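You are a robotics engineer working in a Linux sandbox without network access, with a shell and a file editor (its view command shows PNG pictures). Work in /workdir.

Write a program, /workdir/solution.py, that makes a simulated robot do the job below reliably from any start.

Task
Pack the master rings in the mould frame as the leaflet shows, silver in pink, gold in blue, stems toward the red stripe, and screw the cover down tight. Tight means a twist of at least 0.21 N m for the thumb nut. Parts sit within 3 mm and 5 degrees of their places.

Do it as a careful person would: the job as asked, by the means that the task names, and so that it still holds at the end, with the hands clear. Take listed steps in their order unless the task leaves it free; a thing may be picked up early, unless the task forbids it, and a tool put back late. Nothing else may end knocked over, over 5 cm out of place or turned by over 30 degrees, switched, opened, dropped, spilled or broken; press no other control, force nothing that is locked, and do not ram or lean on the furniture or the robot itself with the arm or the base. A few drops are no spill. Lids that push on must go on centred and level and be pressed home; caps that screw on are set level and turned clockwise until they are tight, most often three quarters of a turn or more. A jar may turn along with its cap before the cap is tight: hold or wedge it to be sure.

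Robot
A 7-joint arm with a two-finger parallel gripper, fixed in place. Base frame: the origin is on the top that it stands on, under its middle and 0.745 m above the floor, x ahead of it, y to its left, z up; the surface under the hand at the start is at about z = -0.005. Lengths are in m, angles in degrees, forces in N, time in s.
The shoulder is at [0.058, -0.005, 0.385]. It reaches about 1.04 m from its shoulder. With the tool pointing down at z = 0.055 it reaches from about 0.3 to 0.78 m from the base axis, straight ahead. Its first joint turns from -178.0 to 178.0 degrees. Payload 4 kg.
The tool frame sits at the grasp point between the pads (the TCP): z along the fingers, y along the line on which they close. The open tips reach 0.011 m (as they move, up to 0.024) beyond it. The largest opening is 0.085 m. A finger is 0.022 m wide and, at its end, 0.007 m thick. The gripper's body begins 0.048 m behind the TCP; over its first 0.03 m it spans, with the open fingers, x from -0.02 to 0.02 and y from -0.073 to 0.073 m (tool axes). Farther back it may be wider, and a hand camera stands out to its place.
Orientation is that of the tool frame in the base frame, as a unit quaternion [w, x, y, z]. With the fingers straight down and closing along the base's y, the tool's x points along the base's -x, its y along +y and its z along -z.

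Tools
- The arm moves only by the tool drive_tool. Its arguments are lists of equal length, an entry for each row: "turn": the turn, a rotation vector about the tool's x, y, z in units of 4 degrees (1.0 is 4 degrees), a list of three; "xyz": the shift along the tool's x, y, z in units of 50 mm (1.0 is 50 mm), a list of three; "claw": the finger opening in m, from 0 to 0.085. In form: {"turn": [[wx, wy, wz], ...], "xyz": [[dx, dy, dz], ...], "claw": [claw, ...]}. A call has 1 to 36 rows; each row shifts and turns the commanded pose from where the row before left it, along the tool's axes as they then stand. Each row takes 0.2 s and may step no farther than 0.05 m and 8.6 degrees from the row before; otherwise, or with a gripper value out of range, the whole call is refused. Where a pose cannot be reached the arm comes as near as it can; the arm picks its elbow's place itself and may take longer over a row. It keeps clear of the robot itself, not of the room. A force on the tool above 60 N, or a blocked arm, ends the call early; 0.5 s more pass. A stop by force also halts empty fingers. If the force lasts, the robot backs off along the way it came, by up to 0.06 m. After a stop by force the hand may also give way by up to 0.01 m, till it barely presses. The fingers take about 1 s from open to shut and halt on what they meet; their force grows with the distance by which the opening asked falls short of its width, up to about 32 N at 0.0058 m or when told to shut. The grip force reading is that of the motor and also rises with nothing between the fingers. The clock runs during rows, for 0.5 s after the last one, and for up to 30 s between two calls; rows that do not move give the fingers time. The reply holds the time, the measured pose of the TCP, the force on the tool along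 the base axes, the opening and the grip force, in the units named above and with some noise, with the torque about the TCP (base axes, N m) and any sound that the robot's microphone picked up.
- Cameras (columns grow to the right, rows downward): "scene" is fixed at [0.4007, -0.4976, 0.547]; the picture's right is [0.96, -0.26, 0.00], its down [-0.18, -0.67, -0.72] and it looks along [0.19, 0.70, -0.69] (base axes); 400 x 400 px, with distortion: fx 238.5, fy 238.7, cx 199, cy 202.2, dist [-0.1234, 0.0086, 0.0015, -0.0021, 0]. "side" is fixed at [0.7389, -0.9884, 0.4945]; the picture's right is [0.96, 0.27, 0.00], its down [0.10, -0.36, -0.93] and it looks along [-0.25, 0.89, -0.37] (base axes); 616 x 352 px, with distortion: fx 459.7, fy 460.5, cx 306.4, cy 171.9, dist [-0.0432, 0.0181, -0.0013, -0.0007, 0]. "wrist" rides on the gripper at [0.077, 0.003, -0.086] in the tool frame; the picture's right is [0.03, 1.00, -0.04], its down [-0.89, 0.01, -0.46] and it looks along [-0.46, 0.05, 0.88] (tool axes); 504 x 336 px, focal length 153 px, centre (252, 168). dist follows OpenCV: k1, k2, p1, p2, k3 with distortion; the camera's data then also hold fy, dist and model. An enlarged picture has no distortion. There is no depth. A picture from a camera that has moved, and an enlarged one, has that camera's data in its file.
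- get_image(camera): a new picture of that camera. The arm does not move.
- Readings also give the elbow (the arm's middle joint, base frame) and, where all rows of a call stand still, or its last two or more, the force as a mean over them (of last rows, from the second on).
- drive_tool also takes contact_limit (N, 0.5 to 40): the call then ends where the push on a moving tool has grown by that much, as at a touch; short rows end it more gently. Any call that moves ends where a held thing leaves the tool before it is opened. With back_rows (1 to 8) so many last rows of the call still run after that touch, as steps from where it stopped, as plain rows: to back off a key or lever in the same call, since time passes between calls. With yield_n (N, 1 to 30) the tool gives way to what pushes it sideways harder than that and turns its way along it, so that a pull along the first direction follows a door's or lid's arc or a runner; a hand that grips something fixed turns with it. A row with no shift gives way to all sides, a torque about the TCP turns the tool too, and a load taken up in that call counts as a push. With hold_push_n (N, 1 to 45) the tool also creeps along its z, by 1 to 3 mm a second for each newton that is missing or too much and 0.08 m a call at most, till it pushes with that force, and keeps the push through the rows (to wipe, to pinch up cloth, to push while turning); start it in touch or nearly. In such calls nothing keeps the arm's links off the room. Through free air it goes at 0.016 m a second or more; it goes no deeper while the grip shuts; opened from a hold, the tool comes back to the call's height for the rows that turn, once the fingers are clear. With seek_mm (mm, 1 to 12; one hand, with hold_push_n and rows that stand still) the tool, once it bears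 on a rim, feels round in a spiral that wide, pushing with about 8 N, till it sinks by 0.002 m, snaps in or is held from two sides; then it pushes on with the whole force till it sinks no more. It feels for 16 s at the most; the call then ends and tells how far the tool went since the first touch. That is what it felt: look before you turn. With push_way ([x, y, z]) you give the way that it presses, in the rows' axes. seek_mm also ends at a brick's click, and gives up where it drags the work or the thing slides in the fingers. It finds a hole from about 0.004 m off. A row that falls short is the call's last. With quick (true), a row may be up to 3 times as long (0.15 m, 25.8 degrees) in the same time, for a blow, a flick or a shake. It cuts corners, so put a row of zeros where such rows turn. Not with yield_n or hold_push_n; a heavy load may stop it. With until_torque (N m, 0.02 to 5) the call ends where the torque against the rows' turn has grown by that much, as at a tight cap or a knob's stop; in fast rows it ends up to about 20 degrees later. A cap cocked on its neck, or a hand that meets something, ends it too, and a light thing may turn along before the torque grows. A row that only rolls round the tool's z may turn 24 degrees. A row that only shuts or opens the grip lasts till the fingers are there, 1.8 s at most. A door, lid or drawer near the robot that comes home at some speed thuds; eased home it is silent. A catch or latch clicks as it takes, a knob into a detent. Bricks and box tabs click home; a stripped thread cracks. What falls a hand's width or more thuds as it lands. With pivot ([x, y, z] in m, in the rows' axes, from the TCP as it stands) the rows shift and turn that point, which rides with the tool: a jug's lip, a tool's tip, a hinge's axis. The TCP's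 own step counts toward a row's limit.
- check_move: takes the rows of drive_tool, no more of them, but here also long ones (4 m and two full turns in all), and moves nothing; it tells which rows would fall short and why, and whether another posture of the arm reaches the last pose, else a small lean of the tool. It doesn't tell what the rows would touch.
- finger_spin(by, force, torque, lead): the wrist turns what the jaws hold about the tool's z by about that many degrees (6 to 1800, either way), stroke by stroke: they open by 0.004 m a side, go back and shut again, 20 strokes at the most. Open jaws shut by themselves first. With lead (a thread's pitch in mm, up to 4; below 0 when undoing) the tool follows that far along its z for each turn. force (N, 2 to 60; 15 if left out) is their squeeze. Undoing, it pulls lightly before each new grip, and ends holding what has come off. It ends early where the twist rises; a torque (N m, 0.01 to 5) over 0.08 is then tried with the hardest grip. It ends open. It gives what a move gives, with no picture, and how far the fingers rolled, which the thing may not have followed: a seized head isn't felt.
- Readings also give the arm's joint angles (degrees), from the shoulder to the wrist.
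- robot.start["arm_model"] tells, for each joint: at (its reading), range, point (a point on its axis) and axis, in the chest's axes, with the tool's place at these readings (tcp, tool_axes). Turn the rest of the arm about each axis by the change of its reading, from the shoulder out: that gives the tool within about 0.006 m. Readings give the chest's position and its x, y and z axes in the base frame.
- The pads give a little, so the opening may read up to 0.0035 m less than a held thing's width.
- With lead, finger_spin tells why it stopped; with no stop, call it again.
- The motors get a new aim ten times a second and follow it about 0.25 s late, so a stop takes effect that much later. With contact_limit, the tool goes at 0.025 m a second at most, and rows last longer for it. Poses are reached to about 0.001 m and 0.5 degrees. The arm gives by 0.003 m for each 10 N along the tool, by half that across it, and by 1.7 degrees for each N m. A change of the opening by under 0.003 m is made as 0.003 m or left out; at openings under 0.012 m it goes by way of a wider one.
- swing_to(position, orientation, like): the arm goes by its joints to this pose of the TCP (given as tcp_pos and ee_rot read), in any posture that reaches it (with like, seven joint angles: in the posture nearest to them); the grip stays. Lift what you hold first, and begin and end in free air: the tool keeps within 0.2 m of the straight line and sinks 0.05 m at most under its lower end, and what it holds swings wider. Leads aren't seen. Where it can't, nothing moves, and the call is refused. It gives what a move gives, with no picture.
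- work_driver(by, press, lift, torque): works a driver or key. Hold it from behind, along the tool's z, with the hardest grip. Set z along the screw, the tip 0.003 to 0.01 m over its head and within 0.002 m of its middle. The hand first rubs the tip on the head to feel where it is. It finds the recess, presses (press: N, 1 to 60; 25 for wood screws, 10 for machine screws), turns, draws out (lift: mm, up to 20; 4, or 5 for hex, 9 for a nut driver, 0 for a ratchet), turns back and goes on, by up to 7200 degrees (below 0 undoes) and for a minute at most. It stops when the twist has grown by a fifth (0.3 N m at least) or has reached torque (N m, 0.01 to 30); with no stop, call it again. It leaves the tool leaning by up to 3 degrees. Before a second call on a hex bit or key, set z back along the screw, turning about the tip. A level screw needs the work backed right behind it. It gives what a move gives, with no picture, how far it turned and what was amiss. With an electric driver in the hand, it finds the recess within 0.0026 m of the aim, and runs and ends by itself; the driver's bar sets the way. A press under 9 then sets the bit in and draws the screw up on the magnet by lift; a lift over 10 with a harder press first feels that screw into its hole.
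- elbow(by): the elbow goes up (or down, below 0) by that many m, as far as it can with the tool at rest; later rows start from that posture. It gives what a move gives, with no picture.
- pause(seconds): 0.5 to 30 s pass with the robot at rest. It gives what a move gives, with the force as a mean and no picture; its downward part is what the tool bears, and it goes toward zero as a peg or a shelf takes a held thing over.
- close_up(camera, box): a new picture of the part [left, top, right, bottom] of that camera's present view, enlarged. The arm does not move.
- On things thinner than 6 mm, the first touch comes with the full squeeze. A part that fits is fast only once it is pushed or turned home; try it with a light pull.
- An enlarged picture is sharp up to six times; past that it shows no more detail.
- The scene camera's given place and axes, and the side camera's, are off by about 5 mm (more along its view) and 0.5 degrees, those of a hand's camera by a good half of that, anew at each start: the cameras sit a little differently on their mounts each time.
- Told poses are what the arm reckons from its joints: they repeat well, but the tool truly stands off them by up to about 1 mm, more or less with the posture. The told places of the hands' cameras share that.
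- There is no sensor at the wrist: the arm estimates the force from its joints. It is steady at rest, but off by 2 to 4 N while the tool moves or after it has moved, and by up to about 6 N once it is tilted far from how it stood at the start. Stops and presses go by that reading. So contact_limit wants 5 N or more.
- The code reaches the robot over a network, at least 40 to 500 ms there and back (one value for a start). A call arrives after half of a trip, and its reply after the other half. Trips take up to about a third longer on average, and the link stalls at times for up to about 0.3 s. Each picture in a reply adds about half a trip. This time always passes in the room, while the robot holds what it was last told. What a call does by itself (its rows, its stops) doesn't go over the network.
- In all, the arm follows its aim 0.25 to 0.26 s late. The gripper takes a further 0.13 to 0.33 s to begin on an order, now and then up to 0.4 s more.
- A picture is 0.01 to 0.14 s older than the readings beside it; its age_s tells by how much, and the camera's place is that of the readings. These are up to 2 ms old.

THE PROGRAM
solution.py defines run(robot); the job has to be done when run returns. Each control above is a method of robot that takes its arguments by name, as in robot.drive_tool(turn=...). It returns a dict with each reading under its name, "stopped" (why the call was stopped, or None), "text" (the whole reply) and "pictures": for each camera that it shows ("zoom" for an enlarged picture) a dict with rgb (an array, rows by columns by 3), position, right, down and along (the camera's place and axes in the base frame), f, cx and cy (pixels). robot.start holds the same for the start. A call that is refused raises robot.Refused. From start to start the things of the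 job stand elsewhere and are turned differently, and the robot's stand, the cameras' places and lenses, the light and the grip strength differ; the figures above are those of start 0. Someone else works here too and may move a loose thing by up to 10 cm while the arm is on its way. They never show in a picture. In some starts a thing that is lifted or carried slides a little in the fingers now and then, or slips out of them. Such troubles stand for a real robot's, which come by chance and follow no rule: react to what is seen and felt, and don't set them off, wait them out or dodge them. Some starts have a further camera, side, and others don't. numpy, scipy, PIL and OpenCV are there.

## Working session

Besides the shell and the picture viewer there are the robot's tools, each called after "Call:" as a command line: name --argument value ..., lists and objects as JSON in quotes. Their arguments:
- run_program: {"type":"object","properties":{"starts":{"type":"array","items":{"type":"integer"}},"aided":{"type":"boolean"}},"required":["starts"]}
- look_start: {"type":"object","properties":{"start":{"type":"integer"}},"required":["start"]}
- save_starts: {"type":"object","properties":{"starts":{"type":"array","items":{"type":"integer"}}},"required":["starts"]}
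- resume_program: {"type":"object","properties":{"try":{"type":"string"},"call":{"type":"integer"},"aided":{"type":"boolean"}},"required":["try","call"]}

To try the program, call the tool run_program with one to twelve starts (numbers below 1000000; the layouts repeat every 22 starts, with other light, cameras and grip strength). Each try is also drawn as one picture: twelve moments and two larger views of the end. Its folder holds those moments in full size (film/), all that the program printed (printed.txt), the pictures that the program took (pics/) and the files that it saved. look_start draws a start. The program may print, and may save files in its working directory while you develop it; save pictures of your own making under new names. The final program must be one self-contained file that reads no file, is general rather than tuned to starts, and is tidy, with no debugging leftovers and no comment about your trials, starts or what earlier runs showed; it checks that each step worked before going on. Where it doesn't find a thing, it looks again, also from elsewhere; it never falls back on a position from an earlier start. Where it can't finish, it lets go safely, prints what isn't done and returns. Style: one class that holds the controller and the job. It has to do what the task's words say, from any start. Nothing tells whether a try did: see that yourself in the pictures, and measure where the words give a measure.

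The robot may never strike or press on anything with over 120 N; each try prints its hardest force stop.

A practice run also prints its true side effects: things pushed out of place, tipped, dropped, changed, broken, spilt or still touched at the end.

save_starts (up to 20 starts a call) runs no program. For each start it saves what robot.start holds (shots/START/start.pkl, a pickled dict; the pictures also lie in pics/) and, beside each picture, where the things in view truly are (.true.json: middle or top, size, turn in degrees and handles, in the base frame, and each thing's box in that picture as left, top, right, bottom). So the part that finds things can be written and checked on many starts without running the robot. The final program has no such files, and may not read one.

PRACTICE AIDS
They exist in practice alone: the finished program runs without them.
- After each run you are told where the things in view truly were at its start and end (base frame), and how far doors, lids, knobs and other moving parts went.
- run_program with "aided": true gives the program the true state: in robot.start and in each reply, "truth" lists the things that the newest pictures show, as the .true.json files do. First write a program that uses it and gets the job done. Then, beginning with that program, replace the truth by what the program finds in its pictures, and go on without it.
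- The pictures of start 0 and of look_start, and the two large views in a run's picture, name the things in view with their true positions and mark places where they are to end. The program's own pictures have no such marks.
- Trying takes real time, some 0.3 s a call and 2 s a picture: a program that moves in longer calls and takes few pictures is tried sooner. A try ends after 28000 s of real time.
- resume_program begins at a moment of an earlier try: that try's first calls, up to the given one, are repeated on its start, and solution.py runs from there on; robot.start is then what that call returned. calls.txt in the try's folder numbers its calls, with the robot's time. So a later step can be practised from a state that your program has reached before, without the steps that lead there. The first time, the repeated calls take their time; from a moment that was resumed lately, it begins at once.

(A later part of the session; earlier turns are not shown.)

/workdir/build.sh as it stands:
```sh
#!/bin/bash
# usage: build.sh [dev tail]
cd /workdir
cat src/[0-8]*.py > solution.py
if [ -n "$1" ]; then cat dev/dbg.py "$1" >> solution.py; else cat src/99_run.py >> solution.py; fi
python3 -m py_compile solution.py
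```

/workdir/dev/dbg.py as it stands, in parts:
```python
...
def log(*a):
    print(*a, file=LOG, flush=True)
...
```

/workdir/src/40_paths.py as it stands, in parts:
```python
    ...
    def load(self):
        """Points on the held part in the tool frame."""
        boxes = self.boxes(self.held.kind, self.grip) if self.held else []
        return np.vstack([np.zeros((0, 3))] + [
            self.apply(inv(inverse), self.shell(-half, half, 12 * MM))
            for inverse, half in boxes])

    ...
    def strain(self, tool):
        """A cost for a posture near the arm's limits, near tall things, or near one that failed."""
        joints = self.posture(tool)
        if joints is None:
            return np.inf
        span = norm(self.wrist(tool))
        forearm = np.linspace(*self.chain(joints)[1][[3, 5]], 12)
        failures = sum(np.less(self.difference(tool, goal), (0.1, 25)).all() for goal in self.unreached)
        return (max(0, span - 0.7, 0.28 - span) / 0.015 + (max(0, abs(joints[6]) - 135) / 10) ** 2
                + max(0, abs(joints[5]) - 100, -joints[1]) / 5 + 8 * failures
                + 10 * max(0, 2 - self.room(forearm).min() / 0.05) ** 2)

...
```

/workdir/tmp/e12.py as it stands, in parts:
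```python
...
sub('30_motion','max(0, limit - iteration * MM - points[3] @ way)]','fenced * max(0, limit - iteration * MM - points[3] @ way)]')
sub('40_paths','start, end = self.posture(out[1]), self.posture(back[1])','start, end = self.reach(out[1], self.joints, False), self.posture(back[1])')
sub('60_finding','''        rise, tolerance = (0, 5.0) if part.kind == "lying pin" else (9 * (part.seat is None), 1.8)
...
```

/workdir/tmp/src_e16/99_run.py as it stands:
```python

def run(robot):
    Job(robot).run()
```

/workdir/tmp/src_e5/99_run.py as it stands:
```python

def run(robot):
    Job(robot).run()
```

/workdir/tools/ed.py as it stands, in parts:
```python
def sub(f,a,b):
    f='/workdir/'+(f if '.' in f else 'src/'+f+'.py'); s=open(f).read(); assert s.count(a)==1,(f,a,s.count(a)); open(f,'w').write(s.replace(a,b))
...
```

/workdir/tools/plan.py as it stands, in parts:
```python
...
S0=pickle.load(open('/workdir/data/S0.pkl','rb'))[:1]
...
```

```bash
cd /workdir && cat src/20_vision.py
```

```text
    # -------------------------------------------------------------- vision

    @staticmethod
    def camera_pose(picture):
        pose = np.eye(4)
        axes = np.column_stack([picture["right"], picture["down"], picture["along"]])
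        pose[:3, :3] = Rotation.from_matrix(axes).as_matrix()
        pose[:3, 3] = picture["position"]
        return pose

    def develop(self, picture):
        """Turns a picture of the wrist camera into a view to measure in."""
        rgb = np.ascontiguousarray(picture["rgb"], np.uint8)
        tone = np.sqrt(cv2.GaussianBlur(rgb.astype(np.float32), (0, 0), 0.8) + 4.0)
        noise = np.median(norm(tone[:, 2:] - tone[:, :-2], axis=2)) / 2
        return SimpleNamespace(rgb=rgb, tone=tone, noise=max(noise, 0.04), f=picture["f"],
                               centre=np.array([picture["cx"], picture["cy"]]) - 0.5,
                               size=np.array(rgb.shape[1::-1]), gap=self.gap,
                               told=self.camera_pose(picture))

    def look(self, points=None):
        """A new view, enlarged as far as it still holds these points."""
        if points is None:
            return self.develop(self.robot.get_image(camera="wrist")["pictures"]["wrist"])
        size = self.lens.size
        pixels = np.clip(self.project(self.foresee(self.tool), points), 0, size)
        low, high = pixels.min(axis=0), pixels.max(axis=0)
        half = size / 2 * max(((high - low) / size).max(), 1 / 6)
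        middle = np.clip((low + high) / 2, half, size - half)
        box = [int(round(side)) for side in np.r_[middle - half, middle + half]]
        return self.develop(self.robot.close_up(camera="wrist", box=box)["pictures"]["zoom"])

    def foresee(self, tool):
        """What the camera would cover with the tool at a pose."""
        return SimpleNamespace(**{**vars(self.lens), "told": tool @ self.mount, "gap": self.gap})

    def around(self, centre, radius):
        return self.circle(*centre, 2 * radius, 16)[:, :3]

    def eye(self, view):
        return view.told @ self.correction

    def tool_in(self, view):
        return view.told @ inv(self.mount)

    def project(self, view, points, eye=None):
        local = self.apply(inv(self.eye(view) if eye is None else eye), points)
        return local[..., :2] / np.maximum(local[..., 2:], 1e-3) * view.f + view.centre

    def homography(self, view, corner, height, pitch):
        """Maps the cells of a level grid to a view's pixels."""
        grid = np.array([[pitch, 0, corner[0]], [0, pitch, corner[1]], [0, 0, height], [0, 0, 1]])
        lens = np.array([[view.f, 0, view.centre[0]], [0, view.f, view.centre[1]], [0, 0, 1]])
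        return lens @ inv(self.eye(view))[:3] @ grid

    def blockers(self, view, part=None):
        """The boxes that may stand between the camera and a part."""
        tool = self.tool_in(view)
        boxes = [self.box(tool, *span) for span in self.hand_spans(view.gap)[:12]]
        if self.held is not None and self.held is not part:
            boxes += self.boxes(self.held.kind, tool @ self.grip)
        return boxes + self.scenery([part, *self.every("bed")])

    def visible(self, view, points, boxes):
        pixels = self.project(view, points)
        seen = np.all((pixels > 3) & (pixels < view.size - 4), axis=1)
        eye = self.eye(view)[:3, 3]
        end = 1 - 2 * MM / norm(points - eye, axis=1)
        for inverse, half in boxes:
            start = self.apply(inverse, eye)
            ray = self.apply(inverse, points) - start + 1e-12
            near = (-np.sign(ray) * (half + 0.7 * MM) - start) / ray
            far = (np.sign(ray) * (half + 0.7 * MM) - start) / ray
            seen &= np.maximum(near.max(axis=1), 0) >= np.minimum(far.min(axis=1), end)
        return seen

    @staticmethod
    def sample(image, pixels):
        pixels = pixels.astype(np.float32)
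        return cv2.remap(image, pixels[..., 0], pixels[..., 1], cv2.INTER_LINEAR,
                         borderMode=cv2.BORDER_REPLICATE)

    def detail(self, view, pose):
        """How many pixels a millimetre covers at a pose."""
        return MM * view.f / max(0.05, self.apply(inv(self.eye(view)), pose[:3, 3])[2])

    def ridges(self, view, pixels, normal, width):
        """How much rows of pixels stand out from what lies to both sides of them."""
        width = max(width, 2.0)
        tone = cv2.GaussianBlur(view.tone, (0, 0), width / 4)
        first, second = (self.sample(tone, pixels) - self.sample(tone, pixels + s * normal[:, None])
                         for s in (width, -width))
        lighter = (first + second).max(axis=2) > 0
        return np.sqrt(np.maximum(0, (first * second).sum(axis=2))) * np.where(lighter, 0.7, 0.15)

    def match_edges(self, view, kind, pose, boxes, reach):
        """Pairs each visible edge sample with the likeliest edge within reach pixels."""
        groups = self.edges(kind, self.apply(inv(pose), self.eye(view)[:3, 3]) / self.unit)
        model = np.vstack(groups)
        points = self.apply(pose, model[:, :3] * self.unit)
        pixels = self.project(view, points)
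        tangent = self.project(view, points + 1e-4 * model[:, 3:] @ pose[:3, :3].T) - pixels
        tangent /= norm(tangent, axis=1, keepdims=True) + 1e-12
        normal = tangent[:, ::-1] * (-1, 1)
        steps = np.arange(-reach - 1, reach + 1.01, 0.5)
        across = pixels[:, None] + steps[:, None] * normal[:, None]
        left, middle, right = (self.sample(view.tone, across + s * tangent[:, None])
                               for s in (-1, 0, 1))
        if kind in GLEAM:
            slope = self.ridges(view, across[:, 1:-1], normal, 1.64 * GLEAM[kind] * self.detail(view, pose))
        else:
            profile = (left + middle + right) / 3
            slope = norm(profile[:, 2:] - profile[:, :-2], axis=2)
        askew = norm(right - left, axis=2)[:, 2:-2] / 2
        before, here, after = slope[:, :-2], slope[:, 1:-1], slope[:, 2:]
        peak = (here >= before) & (here > after) & (here > 2.2 * view.noise) & (here > 1.7 * askew)
        offset = steps[2:-2] + 0.25 * (before - after) / np.minimum(before - 2 * here + after, -1e-6)
        offset = np.where(peak, offset, 1e3)
        rank = np.sqrt(here) * np.exp(-(offset / reach) ** 2)
        rows, best = np.arange(len(model)), rank.argmax(axis=1)
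        seen = self.visible(view, points, boxes)
        return SimpleNamespace(
            model=model[:, :3], normal=normal, seen=seen, miss=np.abs(offset).min(axis=1),
            target=pixels + offset[rows, best][:, None] * normal,
            weight=seen * peak[rows, best] * np.minimum(1, here[rows, best] / (8 * view.noise)),
            group=np.repeat(np.arange(len(groups)), [len(group) for group in groups]))

    def fit(self, sightings, kind, freedom, part=None, reaches=(4, 3, 2, 2), pose=None,
            pivot=None, calibrate=False):
        """Moves a part's model onto its edges in some views, and returns its pose.

        sightings are pairs of a view and the pose that the part seems to have in it.
        freedom holds the expected shifts (mm) and turns (degrees) from pose, along the
        axes of pivot. With calibrate, the scale and the camera's mounting are fitted too.
        """
        views = [view for view, _ in sightings]
        pose = sightings[-1][1] if pose is None else pose
        pivot = pose if pivot is None else pivot
        inner, unit, correction = inv(pivot) @ pose, self.unit, self.correction
        spread = np.r_[freedom, np.multiply((0.05, 4, 4, 4, 0.5, 0.5, 0.5), calibrate)]
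        spread[5] *= kind not in ROUND
        free = np.flatnonzero(spread)
        boxes = [self.blockers(view, part) for view in views]

        def unpack(state):
            return (pivot @ self.motion(state[:6]) @ inner, unit * (1 + state[6]),
                    correction @ self.motion(state[7:]))

        def misses(state, matches):
            place, scale, mounting = unpack(state)
            return np.concatenate([
                ((self.project(view, self.apply(place, match.model * scale), view.told @ mounting)
                  - match.target) * match.normal).sum(axis=1)
                for view, match in zip(views, matches)])

        def improve(state, matches, tolerance):
            trust = np.concatenate([match.weight for match in matches])
            error = misses(state, matches)
            slopes = np.column_stack([
                (misses(state + 1e-3 * spread * (np.arange(13) == i), matches) - error) / 1e-3
                for i in free])
            for _ in range(4):
                weighted = slopes.T * trust / (1 + (error / tolerance) ** 2)
                step = -np.linalg.solve(weighted @ slopes + np.eye(len(free)),
                                        weighted @ error + state[free] / spread[free])
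                state[free] += step * spread[free]
                error = error + slopes @ step

        found = np.zeros(13)
        if len(views) > 1:
            own = [self.match_edges(view, kind, seeming, blocking, 2)
                   for (view, seeming), blocking in zip(sightings, boxes)]
            for pixels in (100, 10, 2):
                improve(found, own, pixels)
        for reach in reaches:
            pose, self.unit, self.correction = unpack(found)
            improve(found, [self.match_edges(view, kind, pose, blocking, reach)
                            for view, blocking in zip(views, boxes)], 0.3 * reach)
        pose, self.unit, self.correction = unpack(found)
        return pose

    def support(self, view, kind, pose, part=None):
        """For each group of a part's edges: the share found in the view, or nan if hidden."""
        match = self.match_edges(view, kind, pose, self.blockers(view, part), 3)
        found = match.miss < np.clip(0.5 * self.detail(view, pose), 1.0, 2.5)
        shares = []
        for index in range(match.group.max() + 1):
            group = match.group == index
            seen = match.seen & group
            shares.append(found[seen].mean() if seen.sum() > 0.25 * group.sum() else np.nan)
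        return np.array(shares)

    def colour(self, view, pose, points):
        pixels = self.project(view, self.apply(pose, np.asarray(points)[:, :3] * self.unit))
        return self.sample(view.rgb, pixels[None])[0] + 1.0

    def tint(self, view, kind, pose):
        """The log ratios red to green and blue to green of a ring, a nut or a rubber part."""
        if kind == "ring":
            points = np.vstack([self.line((0, -14, -2), (0, -36, -2), 30),
                                self.circle(0, 0, 0, 19.7, 50)])
            colours = self.colour(view, pose, points)
            colours = colours[np.argsort(colours.sum(axis=1))[20:]]
        elif kind == "nut":
            colours = self.colour(view, pose, self.circle(0, 0, -HEAD_HEIGHT / 3, HUB + 3, 40))
        else:
            colours = self.colour(view, pose, self.rectangle(0, 0, 34, 58, 4))
        return np.median(np.log(colours[:, (0, 2)] / colours[:, 1:2]), axis=0)

    def rubber_colour(self, view, pose):
        red, blue = self.tint(view, "pad", pose)
        if blue - red > 0.25:
            return "blue"
        return "pink" if red > 0.2 and blue + red / 2 > -0.18 else None

    def likeness(self, view, kind, pose, part=None):
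        """How well a view shows a part of this kind at this pose, from 0 to 1."""
        shares = self.support(view, kind, pose, part)
        if kind == "base":
            shares = shares[:2]
        if np.isnan(shares).sum() * 2 > len(shares) or (part is None and np.isnan(shares).any()):
            return 0.0
        score = (np.nanmean(shares) + np.nanmin(shares)) / 2
        if kind == "pin":
            score = 0.6 * np.nan_to_num(shares[0]) ** 2 + 0.4 * score
        if kind == "cover" and np.nan_to_num(self.support(view, "frame", pose, part)[2:]).mean() > 0.5:
            return 0.0
        if kind == "lying pin":
            middle, *sides = (self.colour(view, pose, self.line((x, -28, -2), (x, 28, -2), 28)).min(axis=1)
                              for x in (0, -3, 3))
            gleam = np.log(middle / np.maximum(*sides))
            beyond = max(0, gleam[:3].min(), gleam[-3:].min())
            score *= np.clip((np.percentile(gleam[6:-6], 15) - beyond) / 0.35, 0, 1)
        if kind in TOPPLED["nut"]:
            red, blue = self.tint(view, "nut", pose)
            brass = -0.1 < red < 0.7 and red + blue < -0.22
            score = brass * score ** (2 if kind == "tumbled nut" else 1)
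        if kind in ("pad", "upturned bed"):
            recess = [np.nan_to_num(self.support(view, "bed", pose @ self.turn(Z, yaw), part)[1:]).mean()
                      for yaw in (0, 180)]
            if max(recess) > 0.5 or self.rubber_colour(view, pose) is None:
                return 0.0
        if kind == "base" and part is None:
            stripe, plate = (np.median(self.colour(view, pose, self.line((-80, y, 0), (80, y, 0), 30)),
                                       axis=0) for y in (-54.3, -20))
            if stripe[0] / stripe[1] < 1.4 * plate[0] / plate[1]:
                return 0.0
        return score

    def outlines(self, kind, pitch, eye):
        """The turns in which a part is sought, each with its edges as they seem to lie on the level.

        Points (in mm) and tangents are complex numbers.
        """
        if kind == "tumbled nut":
            flatten = np.array([1, 1j, -(eye[0] + 1j * eye[1]) / eye[2]])
            for lean in range(0, 181, 18):
                for yaw in np.linspace(0, 360, 2 + int(20 * np.sin(np.radians(lean))))[1:]:
                    turn = self.turn(Z, yaw) @ self.turn(Y, lean)
                    model = self.nut_edges(eye @ turn[:3, :3] / self.unit)
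                    yield turn, *(model.reshape(-1, 2, 3) @ (flatten @ turn[:3, :3])).T
            return
        model = np.vstack(self.edges(kind, 1e4 * Z))
        model = model[(np.abs(model[:, 2]) < 4) & (np.abs(model[:, 5]) < 0.1)]
        points, along = model[:, :2] @ (1, 1j), model[:, 3:5] @ (1, 1j)
        if kind == "lying pin":
            beyond = points[abs(points) < 4] + [[24j], [-24j]]
            points, along = np.append(points, beyond), np.append(along, np.ones(beyond.size))
        if kind in GLEAM:
            aside = GLEAM[kind] * (1j * along if kind == "ring" else 1)
            points, along = np.r_[points + aside, points - aside], np.tile(along, 2)
        span = 0 if kind in ROUND else 360 if kind in (*KEYED, "base") else 180
        count = max(1, int(np.radians(span) * np.abs(points).max() * self.unit / pitch / 2.5))
        for yaw in np.arange(count) * span / count:
            spin = np.exp(1j * np.radians(yaw))
            yield self.turn(Z, yaw), points * spin, along * spin

    @staticmethod
    def template(points, along, cells):
        """The spectrum of an outline on a grid, as a field of its normals' doubled angles."""
        image, at = np.zeros((cells, cells), np.complex64), np.round(points)
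        np.add.at(image, (at.imag.astype(int), at.real.astype(int)), -np.exp(2j * np.angle(along)) / len(along))
        return np.conj(fft.fft2(image))

    def detect(self, view, kind, centre, radius, part=None, most=3):
        """Finds parts of a kind whose top is near the height of centre, within radius of it.

        Returns (likeness, pose) pairs, the best first.
        """
        eye = self.eye(view)[:3, 3] - centre
        if kind == "tumbled nut" and radius > 0.3 * norm(eye):
            spots = [centre, *self.circle(*centre, np.sqrt(3) * radius, 6)[:, :3]]
            found = [hit for spot in spots for hit in self.detect(view, kind, spot, radius / 2, part, 2)]
            return sorted(found, key=lambda hit: -hit[0])
        fine = norm(eye) / view.f < 0.8 * MM and radius < 0.17
        pitch = {"pin": 0.4, "ring": 0.7 if fine else 1.0, "bed": 1.5, "pad": 1.5, "frame": 2.0,
                 "cover": 2.0, "block": 2.0, "base": 2.0 if part else 3.0}.get(kind, 1.0) * MM
        cells = fft.next_fast_len(int(2 * (radius + self.extent(kind)) / pitch))
        corner = np.asarray(centre[:2]) - pitch * cells / 2
        mapping = self.homography(view, corner, centre[2], pitch)
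        flags = cv2.INTER_LINEAR | cv2.WARP_INVERSE_MAP
        shrink = pitch * view.f / norm(eye)
        tone = cv2.GaussianBlur(view.tone, (0, 0), max(0.1, 0.5 * shrink))
        if kind == "tumbled nut":
            # The knurling shows in the brightness, and the outline in the hue.
            tone *= (tone.mean() / tone.mean(axis=2, keepdims=True)) ** 0.8
        flat = cv2.warpPerspective(tone, mapping, (cells, cells), flags=flags,
                                   borderValue=(np.nan,) * 3)
        down, across = np.nan_to_num(np.gradient(flat, axis=(0, 1)))
        field = ((across + 1j * down) ** 2).sum(axis=2)
        power = cv2.GaussianBlur(np.abs(field), (0, 0), 1.5)
        field /= (np.abs(field) + power) / 2 + (3 * view.noise) ** 2
        spectrum = fft.fft2(ndimage.gaussian_filter(field, 0.7).astype(np.complex64))
        inside = np.hypot(*np.indices((cells, cells)) - cells / 2) * pitch <= radius
        best, which = np.zeros((cells, cells), np.float32), np.zeros((cells, cells), int)
        outlines, rivals = list(self.outlines(kind, pitch, eye)), []
        for index, (_, points, along) in enumerate(outlines):
            score = fft.ifft2(spectrum * self.template(points * self.unit / pitch, along, cells)).real
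            which[score > best] = index
            best = np.maximum(best, score)
            if kind == "tumbled nut":
                cell = np.unravel_index((score * inside).argmax(), score.shape)
                rivals.append((-score[cell], cell, index))
        apart = 2 * int(0.4 * min(SIZE[kind][:2]) * self.unit / pitch) + 1
        summits = np.nonzero((best == ndimage.maximum_filter(best, apart)) & (best > 0.25) & inside)
        peaks = sorted((-best[cell], cell, which[cell]) for cell in zip(*summits))[:most]
        peaks += [rival for rival in sorted(rivals)[:24] if -rival[0] > 0.25]
        found, reach, lean = [], max(3, round(2 * shrink)), 15 * (kind == "tumbled nut")
        rise = {"base": 15, "tumbled nut": 9, "pin": 0, "lying pin": 0, "ring": 0}.get(kind, 3)
        rise *= part is None or part.seat is None
        for _, cell, index in peaks:
            pose = self.shift(*corner + pitch * np.flip(cell), centre[2]) @ outlines[index][0]
            pose = self.fit([(view, pose)], kind, (9, 9, rise, lean, lean, 9), part,
                            (reach,) * (3 if lean else 1) + (3, 2))
            found.append((self.likeness(view, kind, pose, part), pose))
        return sorted(found, key=lambda hit: -hit[0])
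```

```bash
cd /workdir && cat src/60_finding.py; cat dev/t_full.py dev/dbg.py
```

```text
    # ------------------------------------------------------------- finding

    def vantage(self, part, attitudes, unlike, distance=0.2, spread=0.42):
        """A tool pose from which a part is seen well, and differently than from other poses."""
        target, boxes, load = part.pose[:3, 3], self.scenery(), self.load()
        if attitudes is None:
            attitudes = [self.attitude(self.bearing(target - SHOULDER), tilt, roll)
                         for tilt in (-15, 0, 15, 30, 45, 60) for roll in range(-135, 136, 45)]
        others = [target - (tool @ self.mount)[:3, 3] for tool in unlike]
        rays = itertools.product((0.1, -0.2, -0.45), (0, 0.45, -0.45), (1,))
        options = []
        for attitude, ray, times in itertools.product(attitudes, rays, (1, 1.3, 1.7, 2.2)):
            sight, tool = attitude[:3, :3] @ ray / norm(ray), attitude.copy()
            tool[:3, 3] = target - sight * distance * times - attitude[:3, :3] @ self.mount[:3, 3]
            apart = [norm(sight - other / norm(other)) for other in others]
            options.append((2 * times + 8 * (1 + sight[2]) + self.difference(self.tool, tool)[1] / 150
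                            + 20 * max(0, spread - min(apart, default=spread)), tool))

        def drawbacks(tool):
            strain = self.strain(tool)
            if np.isinf(strain):
                return strain
            view = self.foresee(tool)
            eye = self.eye(view)[:3, 3]
            model = np.vstack(self.edges(part.kind, self.apply(inv(part.pose), eye) / self.unit))
            seen = self.visible(view, self.apply(part.pose, model[:, :3] * self.unit),
                                self.blockers(view, part))
            screened = self.room(np.linspace(eye, target, 30)[:-3]).min() < 0.015
            low = max(0, self.table + 0.1 - tool[2, 3])
            return (strain + 8 * (1 - seen.mean()) + 5 * screened + 500 * low
                    + 3 * self.risk(tool, self.gap, boxes, [load], 20 * MM))

        return self.cheapest(options, drawbacks, 30)

    def face(self, part, attitudes=None, unlike=(), **wishes):
        """Goes to a vantage on a part. Tells whether one could be reached."""
        for _ in range(3):
            tool = self.vantage(part, attitudes, unlike, **wishes)
            if tool is None or self.try_travel(tool):
                return tool is not None
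            unlike = [*unlike, tool]
        return False

    def sight(self, part, radius):
        """Looks for a part within radius of its pose. Returns a view and a pose, or None."""
        centre, kind = part.pose[:3, 3], part.kind
        view = self.look(self.around(centre, radius + self.extent(kind)))

        def fitted(pose, freedom, reaches, bonus):
            pose = self.fit([(view, pose)], kind, freedom, part, reaches)
            return self.likeness(view, kind, pose, part) + bonus, pose

        def ranked():
            return sorted(hits, key=lambda hit: -hit[0])

        if kind == "lying pin":
            hits = self.detect(view, kind, centre, radius, part, most=5)
            return next(((view, self.nearest_turn(kind, self.landed(view, pose, part), part.pose))
                         for score, pose in hits if score > 0.6), None)
        hits = [fitted(part.pose, (3, 3, part.seat is None, 0, 0, 3), (6, 4, 3, 2), 0.03)]
        if hits[0][0] < 0.9:
            hits += self.detect(view, kind, centre, radius, part, most=5)
        if ranked()[0][0] < 0.9 and part.fallen:
            for (_, pose), (x, y) in itertools.product(hits[:4], LEANS):
                hits.append(fitted(pose @ self.motion((0, 0, 0, x, y, 0)), (9,) * 6,
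                                   (12, 8, 6, 4, 3, 2), -0.1))
        for score, pose in ranked():
            colour = self.rubber_colour(view, pose) if kind in RUBBER else part.colour
            if score > 0.6 and part.colour in (None, colour) and not self.taken(part, view, pose):
                part.colour = colour
                return view, self.nearest_turn(kind, pose, part.pose)
        return None

    def landed(self, view, pose, part):
        """Moves a part along its line of sight to where it rests on something."""
        eye, height = self.eye(view)[:3, 3], SIZE[part.kind][2] * self.unit
        levels = self.table + height + np.linspace(0.03, 0, 61)
        tops = eye + np.outer((levels - eye[2]) / (pose[2, 3] - eye[2]), pose[:3, 3] - eye)
        borne = self.distances(tops - height * Z, self.scenery([part])) < 0
        return self.shift(*next(iter(tops[borne]), tops[-1]) - pose[:3, 3]) @ pose

    def turns(self, kind, pose):
        """The poses in which a part has the same outline."""
        step = 15 if kind in ROUND else 360 if kind in KEYED else 180
        return [pose @ self.turn(Z, yaw) for yaw in range(0, 360, step)]

    def nearest_turn(self, kind, pose, other):
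        return min(self.turns(kind, pose), key=lambda turn: self.difference(turn, other)[1])

    def off_sight(self, view, pose, part):
        """How far a part is from the line of sight to a pose."""
        eye = self.eye(view)[:3, 3]
        ray = (pose[:3, 3] - eye) / norm(pose[:3, 3] - eye)
        return norm(np.cross(part.pose[:3, 3] - eye, ray))

    def taken(self, part, view, pose):
        """Whether what a view shows at a pose is a known twin of the part."""
        return any(other is not part and self.off_sight(view, pose, other) < 0.012
                   for other in self.every("pad" if part.kind == "upturned bed" else part.kind))

    def relocate(self, part, pose):
        """Notes a part's new pose; the parts of the mould go along with each other."""
        part.pose = pose
        for other in self.parts:
            if other.seat is not None and part.seat is not None:
                other.pose = pose @ inv(part.seat) @ other.seat

    def measure(self, part, sightings):
        """Works out a part's pose from several sightings. Tells whether they agree."""
        if part.kind == "lying pin":
            part.pose = sightings[-1][1]
            return self.off_sight(*sightings[0], part) < 6 * MM
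        tilt = 9 * any(pose[2, 2] < 0.9999 for _, pose in sightings)
        freedom = (9, 9, 9 * (part.seat is None), tilt, tilt, 9)
        self.relocate(part, self.fit(sightings, part.kind, freedom, part, reaches=()))
        return all(self.off_sight(*sighting, part) < 1.8 * MM for sighting in sightings)

    def inspect(self, part, radius):
        """Looks at a part from two sides and measures it. Tells whether it is there."""
        sightings, tools = [], [self.tool]
        while len(sightings) < 2 and len(tools) < 3 + len(sightings):
            if not self.face(part, None, tools, distance=max(0.2, 2 * (radius + self.extent(part.kind)))):
                return False
            tools.append(self.tool)
            sighting = self.sight(part, radius)
            if sighting:
                sightings.append(sighting)
                self.relocate(part, sighting[1])
                radius = 0.02
        if len(sightings) < 2 or not self.measure(part, sightings):
            return False
        if part.kind == "ring":
            part.warmth = np.mean([self.tint(view, "ring", part.pose) @ (1, -1) for view, _ in sightings])
        elif "nut" in part.kind and abs(part.pose[2, 2]) < 0.95:
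            part.kind = "tumbled nut"
        elif part.kind == "tumbled nut":
            head = self.apply(part.pose, -Z * HEAD_HEIGHT * self.unit * (part.pose[2, 2] < 0))
            part.kind, part.pose = "nut", self.shift(*head)
            return self.inspect(part, radius)
        elif part.kind in ("nut", "upturned nut") and (part.fallen or not self.lies_on(part, self.base)):
            part.kind = "nut" if self.stands_on_hub(part) else "upturned nut"
        height = SIZE[part.kind][2] * self.unit * max(0, part.pose[2, 2])
        return -3 * MM < part.pose[2, 3] - height - self.table < 0.06

    def stands_on_hub(self, nut):
        """Whether there is room for the hub under the head of a nut that lies flat."""
        hub = nut.pose[:3, 3] - Z * (SIZE["nut"][2] + HEAD_HEIGHT) / 2 * self.unit
        return hub[2] > self.table and self.distances(hub[None], self.scenery([nut]))[0] > 0

    @staticmethod
    def new_part(kind, pose):
        return SimpleNamespace(kind=kind, pose=pose, origin=pose, seat=None, fallen=False,
                               colour=None, warmth=0.0, misses=[])

    def find_base(self, views):
        """Finds the base, and measures the parts' scale and the camera's mounting on it."""
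        for pose in self.candidates("base", views, self.level("base"))[:3]:
            base, sightings = self.new_part("base", pose), []
            heading = self.bearing(pose[:3, 3] - SHOULDER)
            for roll, distance in ((0, 0.42), (-120, 0.24), (-120, 0.18), (-40, 0.18), (-40, 0.3),
                                   (40, 0.18), (40, 0.18), (120, 0.18), (120, 0.24)):
                attitudes = [self.attitude(heading, tilt, roll) for tilt in (0, 10)]
                lately = [self.tool_in(view) for view, _ in sightings[-3:]]
                if not self.face(base, attitudes, lately, distance=distance, spread=0.8):
                    continue
                view = self.look(self.around(base.pose[:3, 3], 0.125 if sightings else 0.2))
                hits = [hit for rise in (-0.035, 0, 0.035) for hit in self.detect(
                    view, "base", base.pose[:3, 3] + Z * rise * distance, 0.12)]
                score, seeming = max(hits, key=lambda hit: hit[0], default=(0, None))
                if score > 0.6:
                    if norm((seeming - base.pose)[:2, 3]) > 0.025:
                        sightings = []
                    sightings.append((view, seeming))
                    base.pose = self.above(seeming, pose[2, 3] - seeming[2, 3])
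            if len(sightings) > 5 and self.calibrate(base, sightings):
                base.seat, self.base = np.eye(4), base
                self.parts.append(base)
                return
            self.unit, self.correction = MM, np.eye(4)
        raise self.Trouble("the base is not to be seen")

    def calibrate(self, base, sightings):
        def agreed():
            return np.median([self.likeness(view, "base", base.pose) for view, _ in sightings]) > 0.6

        base.pose = self.fit(sightings, "base", (20, 20, 20, 0, 0, 9), calibrate=True)
        if not agreed():
            return False
        sightings = [(view, base.pose) for view, _ in sightings]
        felt = self.above(base.pose, self.probe(base.pose))
        base.pose = self.fit(sightings, "base", (9, 9, 0, 0, 0, 9), pose=felt, calibrate=True)
        self.table = base.pose[2, 3] - SIZE["base"][2] * self.unit
        return agreed()

    def probe(self, pose, home=False):
        """Feels for a face with the shut fingers, and returns its height over pose.

        With home, a face that stands high is pressed and rubbed in circles till it sinks in.
        """
        boxes, options = self.scenery(self.every("ring") + self.every("pad") + self.every("bed")), []
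        for yaw, tilt in itertools.product(range(0, 360, 90), range(-20, 21, 4)):
            tool = pose @ self.attitude(yaw, tilt, 0) @ self.shift(0, 0, -self.tip(0))
            tool = self.above(tool, 0.011 * np.sin(np.radians(abs(tilt))))
            options.append((abs(tilt) / 2 + self.difference(self.tool, tool)[1] / 200, tool))
        tool = self.cheapest(options, lambda tool: self.effort(self.above(tool, 4 * MM), 0, boxes, 0.05))
        if tool is None:
            raise self.Trouble("the mould is out of reach")
        self.travel(self.above(tool, 0.04))
        self.set_claw(0)
        self.feel(self.above(tool, 0.012), 5 * MM, 12)
        heights = [np.inf]
        for attempt in range(5):
            self.feel(self.above(tool, -0.012), 1 * MM, 6)
            self.rest()
            heights.append(self.tool[2, 3] - tool[2, 3])
            if heights[-1] < SEATED if home else abs(heights[-1] - heights[-2]) < 0.5 * MM:
                break
            if home and 0 < attempt < 4:
                self.follow([self.tool] * 3, hold_push_n=12, seek_mm=5)
            self.lift(4 * MM)
        self.lift(0.04)
        return heights[-1] if home else np.mean(heights[-2:])

    def gather(self, kind, poses, radius):
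        """Inspects poses until no part of a kind lacks."""
        for pose in poses:
            part = self.new_part(kind, pose)
            free = kind in ROUND or not any(
                self.lies_on(part, other) for other in self.parts if other.kind not in ROUND)
            if len(self.every(kind)) < STOCK[kind] and free and self.inspect(part, radius):
                self.parts.append(part)

    def lies_on(self, part, other, margin=0.0):
        """Whether a part's middle is within the outline of another."""
        offset = np.abs(self.apply(inv(other.pose), part.pose[:3, 3]))[:2]
        return part is not other and np.all(offset < np.multiply(SIZE[other.kind][:2], self.unit / 2) + margin)

    def every(self, kind):
        return [part for part in self.parts if part.kind.endswith(kind.split()[-1])]

    def search(self, roll):
        """Surveys the table, and inspects what may be the things that still lack."""
        sweeps, views = self.survey(roll)
        if self.base is None:
            self.heights = self.relief(sweeps)
            self.map_room(0.08)
            self.find_base(views)
            self.heights = self.relief(sweeps)
        for kind, count in STOCK.items():
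            if kind != "pin" and len(self.every(kind)) < count:
                self.gather(kind, self.candidates(kind, views, self.level(kind))[:count + 3], 0.03)
        for block in self.every("block"):
            middle = self.shift(*block.pose[:2, 3], self.level("pin"))
            self.gather("pin", [middle] * 4, self.extent("block"))
            if len(self.every("pin")) < 2:
                self.parts = [part for part in self.parts if part is not block]

    def take_stock(self):
        """Finds the base and all the parts, looking again from elsewhere for any that lack."""
        for roll in (0, 25, -25, 0):
            try:
                self.search(roll)
            except self.Trouble:
                self.lift(0.03)
            lacking = [kind for kind, count in STOCK.items() if len(self.every(kind)) < count]
            if not lacking:
                break
        else:
            raise self.Trouble("not found: " + ", ".join(lacking))
        silver, gold = sorted(self.every("ring"), key=lambda ring: ring.warmth)
        silver.colour, gold.colour = "silver", "gold"
        for part in self.every("ring") + self.every("pad"):
            x, y, height = np.divide(SIZE[part.kind], (2, 2, 1)) * self.unit
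            self.rests.append(self.box(part.pose, (-x, -y, self.table - part.pose[2, 3]), (x, y, -height)))
        span = (gold.pose - silver.pose)[:2, 3]
        if norm(span) < 0.08:
            plate = self.shift(*silver.pose[:2, 3] + span / 2, self.table) @ self.turn(Z, self.bearing(span))
            self.rests.append(self.box(plate, *np.multiply(RING_REST, self.unit)))
        self.map_room(0.03)
def run(robot):
    spy = Spy(robot); j = spy.job = Job(spy)
    guarded(spy, j, Job.run)

import pickle, time, traceback
np.set_printoptions(suppress=True, precision=2, linewidth=200)
LOG = open('log.txt', 'w')
def log(*a):
    print(*a, file=LOG, flush=True)
class Spy:
    def __init__(s, robot):
        s.r = robot; s.start = robot.start; s.Refused = robot.Refused; s.shots = []; s.states = {}; s.n = 0; s.job = None; s.truth = robot.start.get('truth')
    def __getattr__(s, name):
        def call(**kw):
            s.states[s.n] = s.state(); s.n += 1
            who = '/'.join(f.name for f in traceback.extract_stack()[:-1] if f.name in vars(Job) and f.name not in ('run', 'follow', 'move'))
            try: r = getattr(s.r, name)(**kw)
            except s.Refused as e:
                s.n -= 1; log(f'#{s.n} {name} REFUSED {who}', e, kw.get('like') and np.round(kw['like'])); raise
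            if r.get('truth'): s.truth = r['truth']
            if 'tcp_pos' in r:
                opts = {k: v for k, v in kw.items() if k not in ('turn', 'xyz', 'claw', 'position', 'orientation', 'like')}
                log(f"#{s.n} t{r['time']} {who}", len(kw.get('xyz', ())), opts or '', np.array(r['tcp_pos']) * 1e3, 'q', np.round(r['joint angles']).astype(int), 'F', r['ft_force'], 'M', r['moment'], 'gap', round(r['finger_gap'] * 1e3, 1), r['finger_force'], (r['stopped'] or '')[:70], *[l for l in r['text'].splitlines() if 'sound' in l or 'heard' in l])
            elif r.get('pictures'):
                pic = next(iter(r['pictures'].values()))
                log(f'#{s.n} shot {len(s.shots)} {who}')
                j = s.job
                s.shots.append(dict(tag='wide' if name == 'get_image' else 'zoom', who=who, T=j.tool.copy(), q=j.joints, gap=j.gap, pic=pic, truth=r.get('truth') or [],
                    state=s.state(), n=s.n))
            return r
        return call
    def state(s):
        return pickle.dumps({k: v for k, v in vars(s.job).items() if k not in ('robot', 'reply', 'lens', 'heights', 'field', 'spectra', 'skins', 'arm', 'outskirts')})
    def dump(s):
        pickle.dump(dict(start=s.start, heights=s.job.heights, states=s.states), open('states.pkl', 'wb'))
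        if s.shots:
            s.shots[0]['start'] = s.start; s.shots[0]['heights'] = s.job.heights
            pickle.dump(s.shots, open('shots.pkl', 'wb'))
def fmt(j, p): return f"{np.round(p[:3,3]*1e3,1)} {j.bearing(p[:3,0]):.1f}"
def wrapper(name, after, before=None):
    f = getattr(Job, name)
    def g(self, *a, **k):
        t = time.process_time(); b = before(self, *a, **k) if before else None; r = f(self, *a, **k)
        try: log('DBG', name, after(self, r if before is None else (r, b), *a, **k), f'cpu {time.process_time() - t:.1f}')
        except Exception as e: log('DBG', name, 'ERR', repr(e))
        return r
    setattr(Job, name, g)
NAME = {'base':'mould clamp base','frame':'double mould frame','cover':'cover plate','bed':'rubber bed','pad':'rubber pad','ring':'master ring','pin':'guide pin','lying pin':'guide pin','nut':'thumb nut','tumbled nut':'thumb nut','upturned nut':'thumb nut','upturned bed':'rubber bed','block':'pin block'}
def versus(j, kind, pose, frame=None):
    h = SIZE[kind][2]
    c = j.apply(pose, np.multiply({'base': (0, 0, (STUD_HEIGHT - h) / 2), 'cover': (0, 0, (KNOB_HEIGHT - h) / 2), 'ring': (0, (11 - STEM) / 2, -3)}.get(kind, (0, 0, -h / 2)), j.unit))
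    ts = [t for t in j.robot.truth or [] if t['name'] == NAME[kind]]
    if not ts: return ''
    t = min(ts, key=lambda t: norm(t['centre'] - c)); R = (pose if frame is None else frame)[:3, :3]
    dy = 0 if kind in ROUND else j.wrap((t['yaw'] - j.bearing(pose[:3, 0])) * (1 if kind in KEYED else 2)) / (1 if kind in KEYED else 2)
    return f"TRUE {np.round((t['centre'] - c) @ R * 1e3, 1)} yaw {dy:.1f} tilt {t['tilt']}/{np.degrees(np.arccos(min(1, pose[2,2]))):.0f}"
wrapper('sight', lambda j, r, part, radius: f"{part.kind} {part.colour} r{radius:.3f} " + (f"{fmt(j, r[1])} {j.support(r[0], part.kind, r[1], part)}" if r else 'NONE ' + versus(j, part.kind, part.pose)))
wrapper('measure', lambda j, r, part, s: f"{part.kind} {fmt(j, part.pose)} {r} {versus(j, part.kind, part.pose)}")
wrapper('calibrate', lambda j, r, b, s: f"{r} unit {j.unit*1e3:.4f} table {j.table*1e3:.2f} corr {j.correction[:3,3]*1e3} {j.rotation_vector(j.correction)} {fmt(j, b.pose)}")
wrapper('probe', lambda j, r, *a, **k: f"{r*1e3:.2f}")
wrapper('choose_hold', lambda j, r, part, seat: f"{part.kind} yaw {j.bearing(r[0].pose[:3,0]):.0f} tilt {np.degrees(np.arcsin(r[0].pose[2,0])):.0f} direct {r[1]}")
wrapper('close_in', lambda j, r, part, hover: f"{part.kind} {fmt(j, part.pose)} {versus(j, part.kind, part.pose)}")
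wrapper('check_grip', lambda j, r: f"{j.held.kind} d {np.round((j.grip - r[1])[:3,3]*1e3,1)} {np.round(j.rotation_vector(j.grip @ inv(r[1])),1)} {versus(j, j.held.kind, j.tool @ j.grip, j.tool)}", lambda j: j.grip.copy())
wrapper('place', lambda j, r, seat: f"{r[1].kind} done", lambda j, seat: j.held)
wrapper('confirm', lambda j, r, part, seat: f"{part.kind} {np.round((part.seat - seat)[:3,3]*1e3,1)} {versus(j, part.kind, j.base.pose @ seat)}")
wrapper('stroke', lambda j, r, nut, holds, sense=1, test=False: f"{len(holds)} test {test} {r} left {j.thread_left(nut)*1e3:.2f}")
wrapper('find_again', lambda j, r, part: f"{part.kind} {r} {fmt(j, part.pose)}")
def _trouble(self, *a):
    Exception.__init__(self, *a); log('DBG TROUBLE', *a, '/'.join(f.name for f in traceback.extract_stack()[:-1] if f.name in vars(Job)))
Job.Trouble.__init__ = _trouble
def resumed(robot, blob):
    import zlib, base64
    d = pickle.loads(zlib.decompress(base64.b64decode(blob)))
    spy = Spy(robot); spy.start = d['start']; spy.n = d['n']; j = spy.job = Job(spy)
    vars(j).update(pickle.loads(d['state'])); j.heights = d['heights']; j.map_room(0.03)
    if 'tcp_pos' in robot.start: j.note(robot.start)
    else: j.rest()
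    return spy, j
def guarded(spy, j, body):
    t0 = time.time()
    try: body(j)
    except Exception as e:
        log(traceback.format_exc()); print('FAILED', repr(e))
    finally:
        spy.dump(); print('real', round(time.time() - t0), 'cpu', round(time.process_time()), 'MB', __import__('resource').getrusage(0).ru_maxrss // 1024)
def truth(j, *kinds):
    j.look(); b = inv(j.base.pose)
    for t in j.robot.truth:
        if t['name'] in [NAME[k] for k in kinds]:
            print('  ', t['name'][-5:], np.round(j.apply(b, t['centre']) * 1e3, 1), round(j.wrap(t['yaw'] - j.bearing(j.base.pose[:3, 0]))), t['tilt'], end='')
    print(' | z', round(j.tool[2, 3] * 1e3, 1), 'gap', j.gap, j.reply['ft_force'])
```

```bash
cd /workdir && export OMP_NUM_THREADS=1 && cat tools/ed.py && python3 - <<'E'
import pickle
S=pickle.load(open('data/S0.pkl','rb'))
print(S[0]['start']['arm_model']['range'] if 'start' in S[0] else S[0].keys())
E
cp -r src tmp/src_e17
./build.sh; time python3 tools/plan.py 22 24
python3 - <<'E'
import sys; sys.path.insert(0,'tools')
from ed import *
sub('40_paths',"(max(0, abs(joints[6]) - 135) / 10) ** 2","max(0, abs(joints[6]) - 135) / 10")
E
./build.sh; time python3 tools/plan.py 22 24
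```

```text
def sub(f,a,b):
    f='/workdir/'+(f if '.' in f else 'src/'+f+'.py'); s=open(f).read(); assert s.count(a)==1,(f,a,s.count(a)); open(f,'w').write(s.replace(a,b))
def method(f,name,text):
    """replace a whole method"""
    import re
    f='/workdir/'+(f if '.' in f else 'src/'+f+'.py'); s=open(f).read()
    m=re.search(r'(    @\w+\n)?    def '+name+r'\(.*?(?=\n    @|\n    def |\n    # ---|\Z)',s,re.S); assert m,name
    open(f,'w').write(s[:m.start()]+text.strip('\n')+'\n'+s[m.end():] if text else s[:m.start()-1]+s[m.end():])
[[-175.0, 175.0], [-126.0, 126.0], [-175.0, 175.0], [2.0, 145.0], [-175.0, 175.0], [-117.0, 117.0], [-175.0, 175.0]]
0 frame(r0.14,35):t-25 2/0; bed(r0.47,-84):t0 2/15; bed(r0.28,6):t0 0/10; ring(r0.44,-11):RELAY t0 0; -> r0.28 t0 ; ring(r0.45,-13):t-10 9/6; pad(r0.83,-90):RELAY t25 0; -> r0.28 t0 
2 ring(r0.50,11):t15 1/10; pad(r0.85,54):RELAY t45 2; -> r0.28 t0 ; nut(r0.85,27):t45 10/0
0 frame(r0.14,35):t-25 2/0; ring(r0.45,-13):t-5 4/6; pad(r0.83,-90):RELAY t25 0; -> r0.28 t0 
2 ring(r0.50,11):t15 1/7; pad(r0.85,54):RELAY t45 2; -> r0.28 t0 ; nut(r0.85,27):t45 10/0
real	0m11.489s
user	0m11.021s
sys	0m0.279s

real	0m10.765s
user	0m10.406s
sys	0m0.177s
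```

```bash
cd /workdir && ls runs | tr '\n' ' '; echo; python3 - <<'E'
import glob,re
for f in sorted(glob.glob('runs/0[2-5]*/log.txt')):
    hi={}
    for l in open(f):
        m=re.match(r'#(\d+) t\S+ (\S+) .* q \[([^\]]*)\]',l)
        if m:
            q=list(map(int,m[3].split()))
            if abs(q[6])>=168 and ('settle' in m[2] or 'feel' in m[2]):
                k=m[2].split('/')[-2]; hi.setdefault(k,[]).append((int(m[1]),q[6]))
    if hi: print(f,{k:(len(v),v[0],max(abs(b) for a,b in v)) for k,v in hi.items()})
E
grep -n "did not arrive" runs/0[2-5]*/log.txt | cut -c1-200 | head -20
```

```text
020_start22 023_start44 024_start44 025_start44 026_start44 027_start44 028_start44 029_start44 030_start44 031_start45 031_start46 031_start47 031_start48 031_start52 031_start53 032_start53 033_start53 034_start56 034_start57 034_start58 034_start59 034_start60 034_start61 035_start58 035_start59 035_start60 035_start61 035_start62 035_start63 036_start60 037_start47 038_start47 039_start47 040_start47 041_start47 042_start47 043_start47 044_start47 045_start47 046_start80 046_start81 046_start82 046_start83 046_start84 046_start85 047_start83 048_start84 049_start47 050_start84 
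runs/031_start52/log.txt {'set_aside': (9, (786, 175), 176)}
runs/035_start61/log.txt {'place': (14, (493, -168), 168)}
runs/035_start62/log.txt {'place': (1, (571, 169), 169)}
runs/046_start80/log.txt {'set_aside': (1, (1179, 172), 172)}
runs/046_start85/log.txt {'place': (1, (463, 170), 170)}
runs/037_start47/log.txt:18:DBG TROUBLE the hand did not arrive (it fell short) run/pick/close_in/travel/try_travel/arrive
runs/045_start47/log.txt:428:DBG TROUBLE the hand did not arrive (it fell short) run/find_again/inspect/face/try_travel/arrive
runs/045_start47/log.txt:459:DBG TROUBLE the hand did not arrive (it fell short) run/find_again/inspect/face/try_travel/arrive
runs/045_start47/log.txt:478:DBG TROUBLE the hand did not arrive (it fell short) run/find_again/inspect/face/try_travel/arrive
runs/045_start47/log.txt:497:DBG TROUBLE the hand did not arrive (it fell short) run/find_again/inspect/face/try_travel/arrive
runs/045_start47/log.txt:516:DBG TROUBLE the hand did not arrive (it fell short) run/find_again/inspect/face/try_travel/arrive
runs/045_start47/log.txt:535:DBG TROUBLE the hand did not arrive (it fell short) run/find_again/inspect/face/try_travel/arrive
runs/045_start47/log.txt:554:DBG TROUBLE the hand did not arrive (it fell short) run/find_again/inspect/face/try_travel/arrive
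runs/045_start47/log.txt:573:DBG TROUBLE the hand did not arrive (it fell short) run/find_again/inspect/face/try_travel/arrive
runs/045_start47/log.txt:592:DBG TROUBLE the hand did not arrive (it fell short) run/find_again/inspect/face/try_travel/arrive
runs/046_start81/log.txt:564:DBG TROUBLE the hand did not arrive (it fell short) run/run/assemble/install/place/close_in/face/try_travel/arrive
runs/046_start82/log.txt:983:DBG TROUBLE the hand did not arrive (it fell short) run/run/assemble/install/fetch/set_aside/travel/try_travel/arrive
runs/046_start82/log.txt:989:DBG TROUBLE the hand did not arrive (it fell short) run/run/assemble/install/set_aside/travel/try_travel/arrive
runs/046_start82/log.txt:1015:DBG TROUBLE the hand did not arrive (it fell short) run/run/assemble/install/set_aside/travel/try_travel/arrive
runs/046_start82/log.txt:1042:DBG TROUBLE the hand did not arrive (it fell short) run/run/assemble/install/set_aside/travel/try_travel/arrive
runs/046_start82/log.txt:1049:DBG TROUBLE the hand did not arrive (it fell short) run/run/retire/set_aside/travel/try_travel/arrive
runs/046_start82/log.txt:1056:DBG TROUBLE the hand did not arrive (it fell short) run/run/retire/set_aside/travel/try_travel/arrive
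runs/046_start82/log.txt:1062:DBG TROUBLE the hand did not arrive (it fell short) run/run/retire/set_aside/travel/try_travel/arrive
runs/046_start83/log.txt:991:DBG TROUBLE the hand did not arrive (it fell short) run/run/assemble/install/fetch/pick/close_in/try_travel/arrive
runs/050_start84/log.txt:79:DBG TROUBLE the hand did not arrive (it fell short) run/run/assemble/install/fetch/pick/close_in/try_travel/arrive
```

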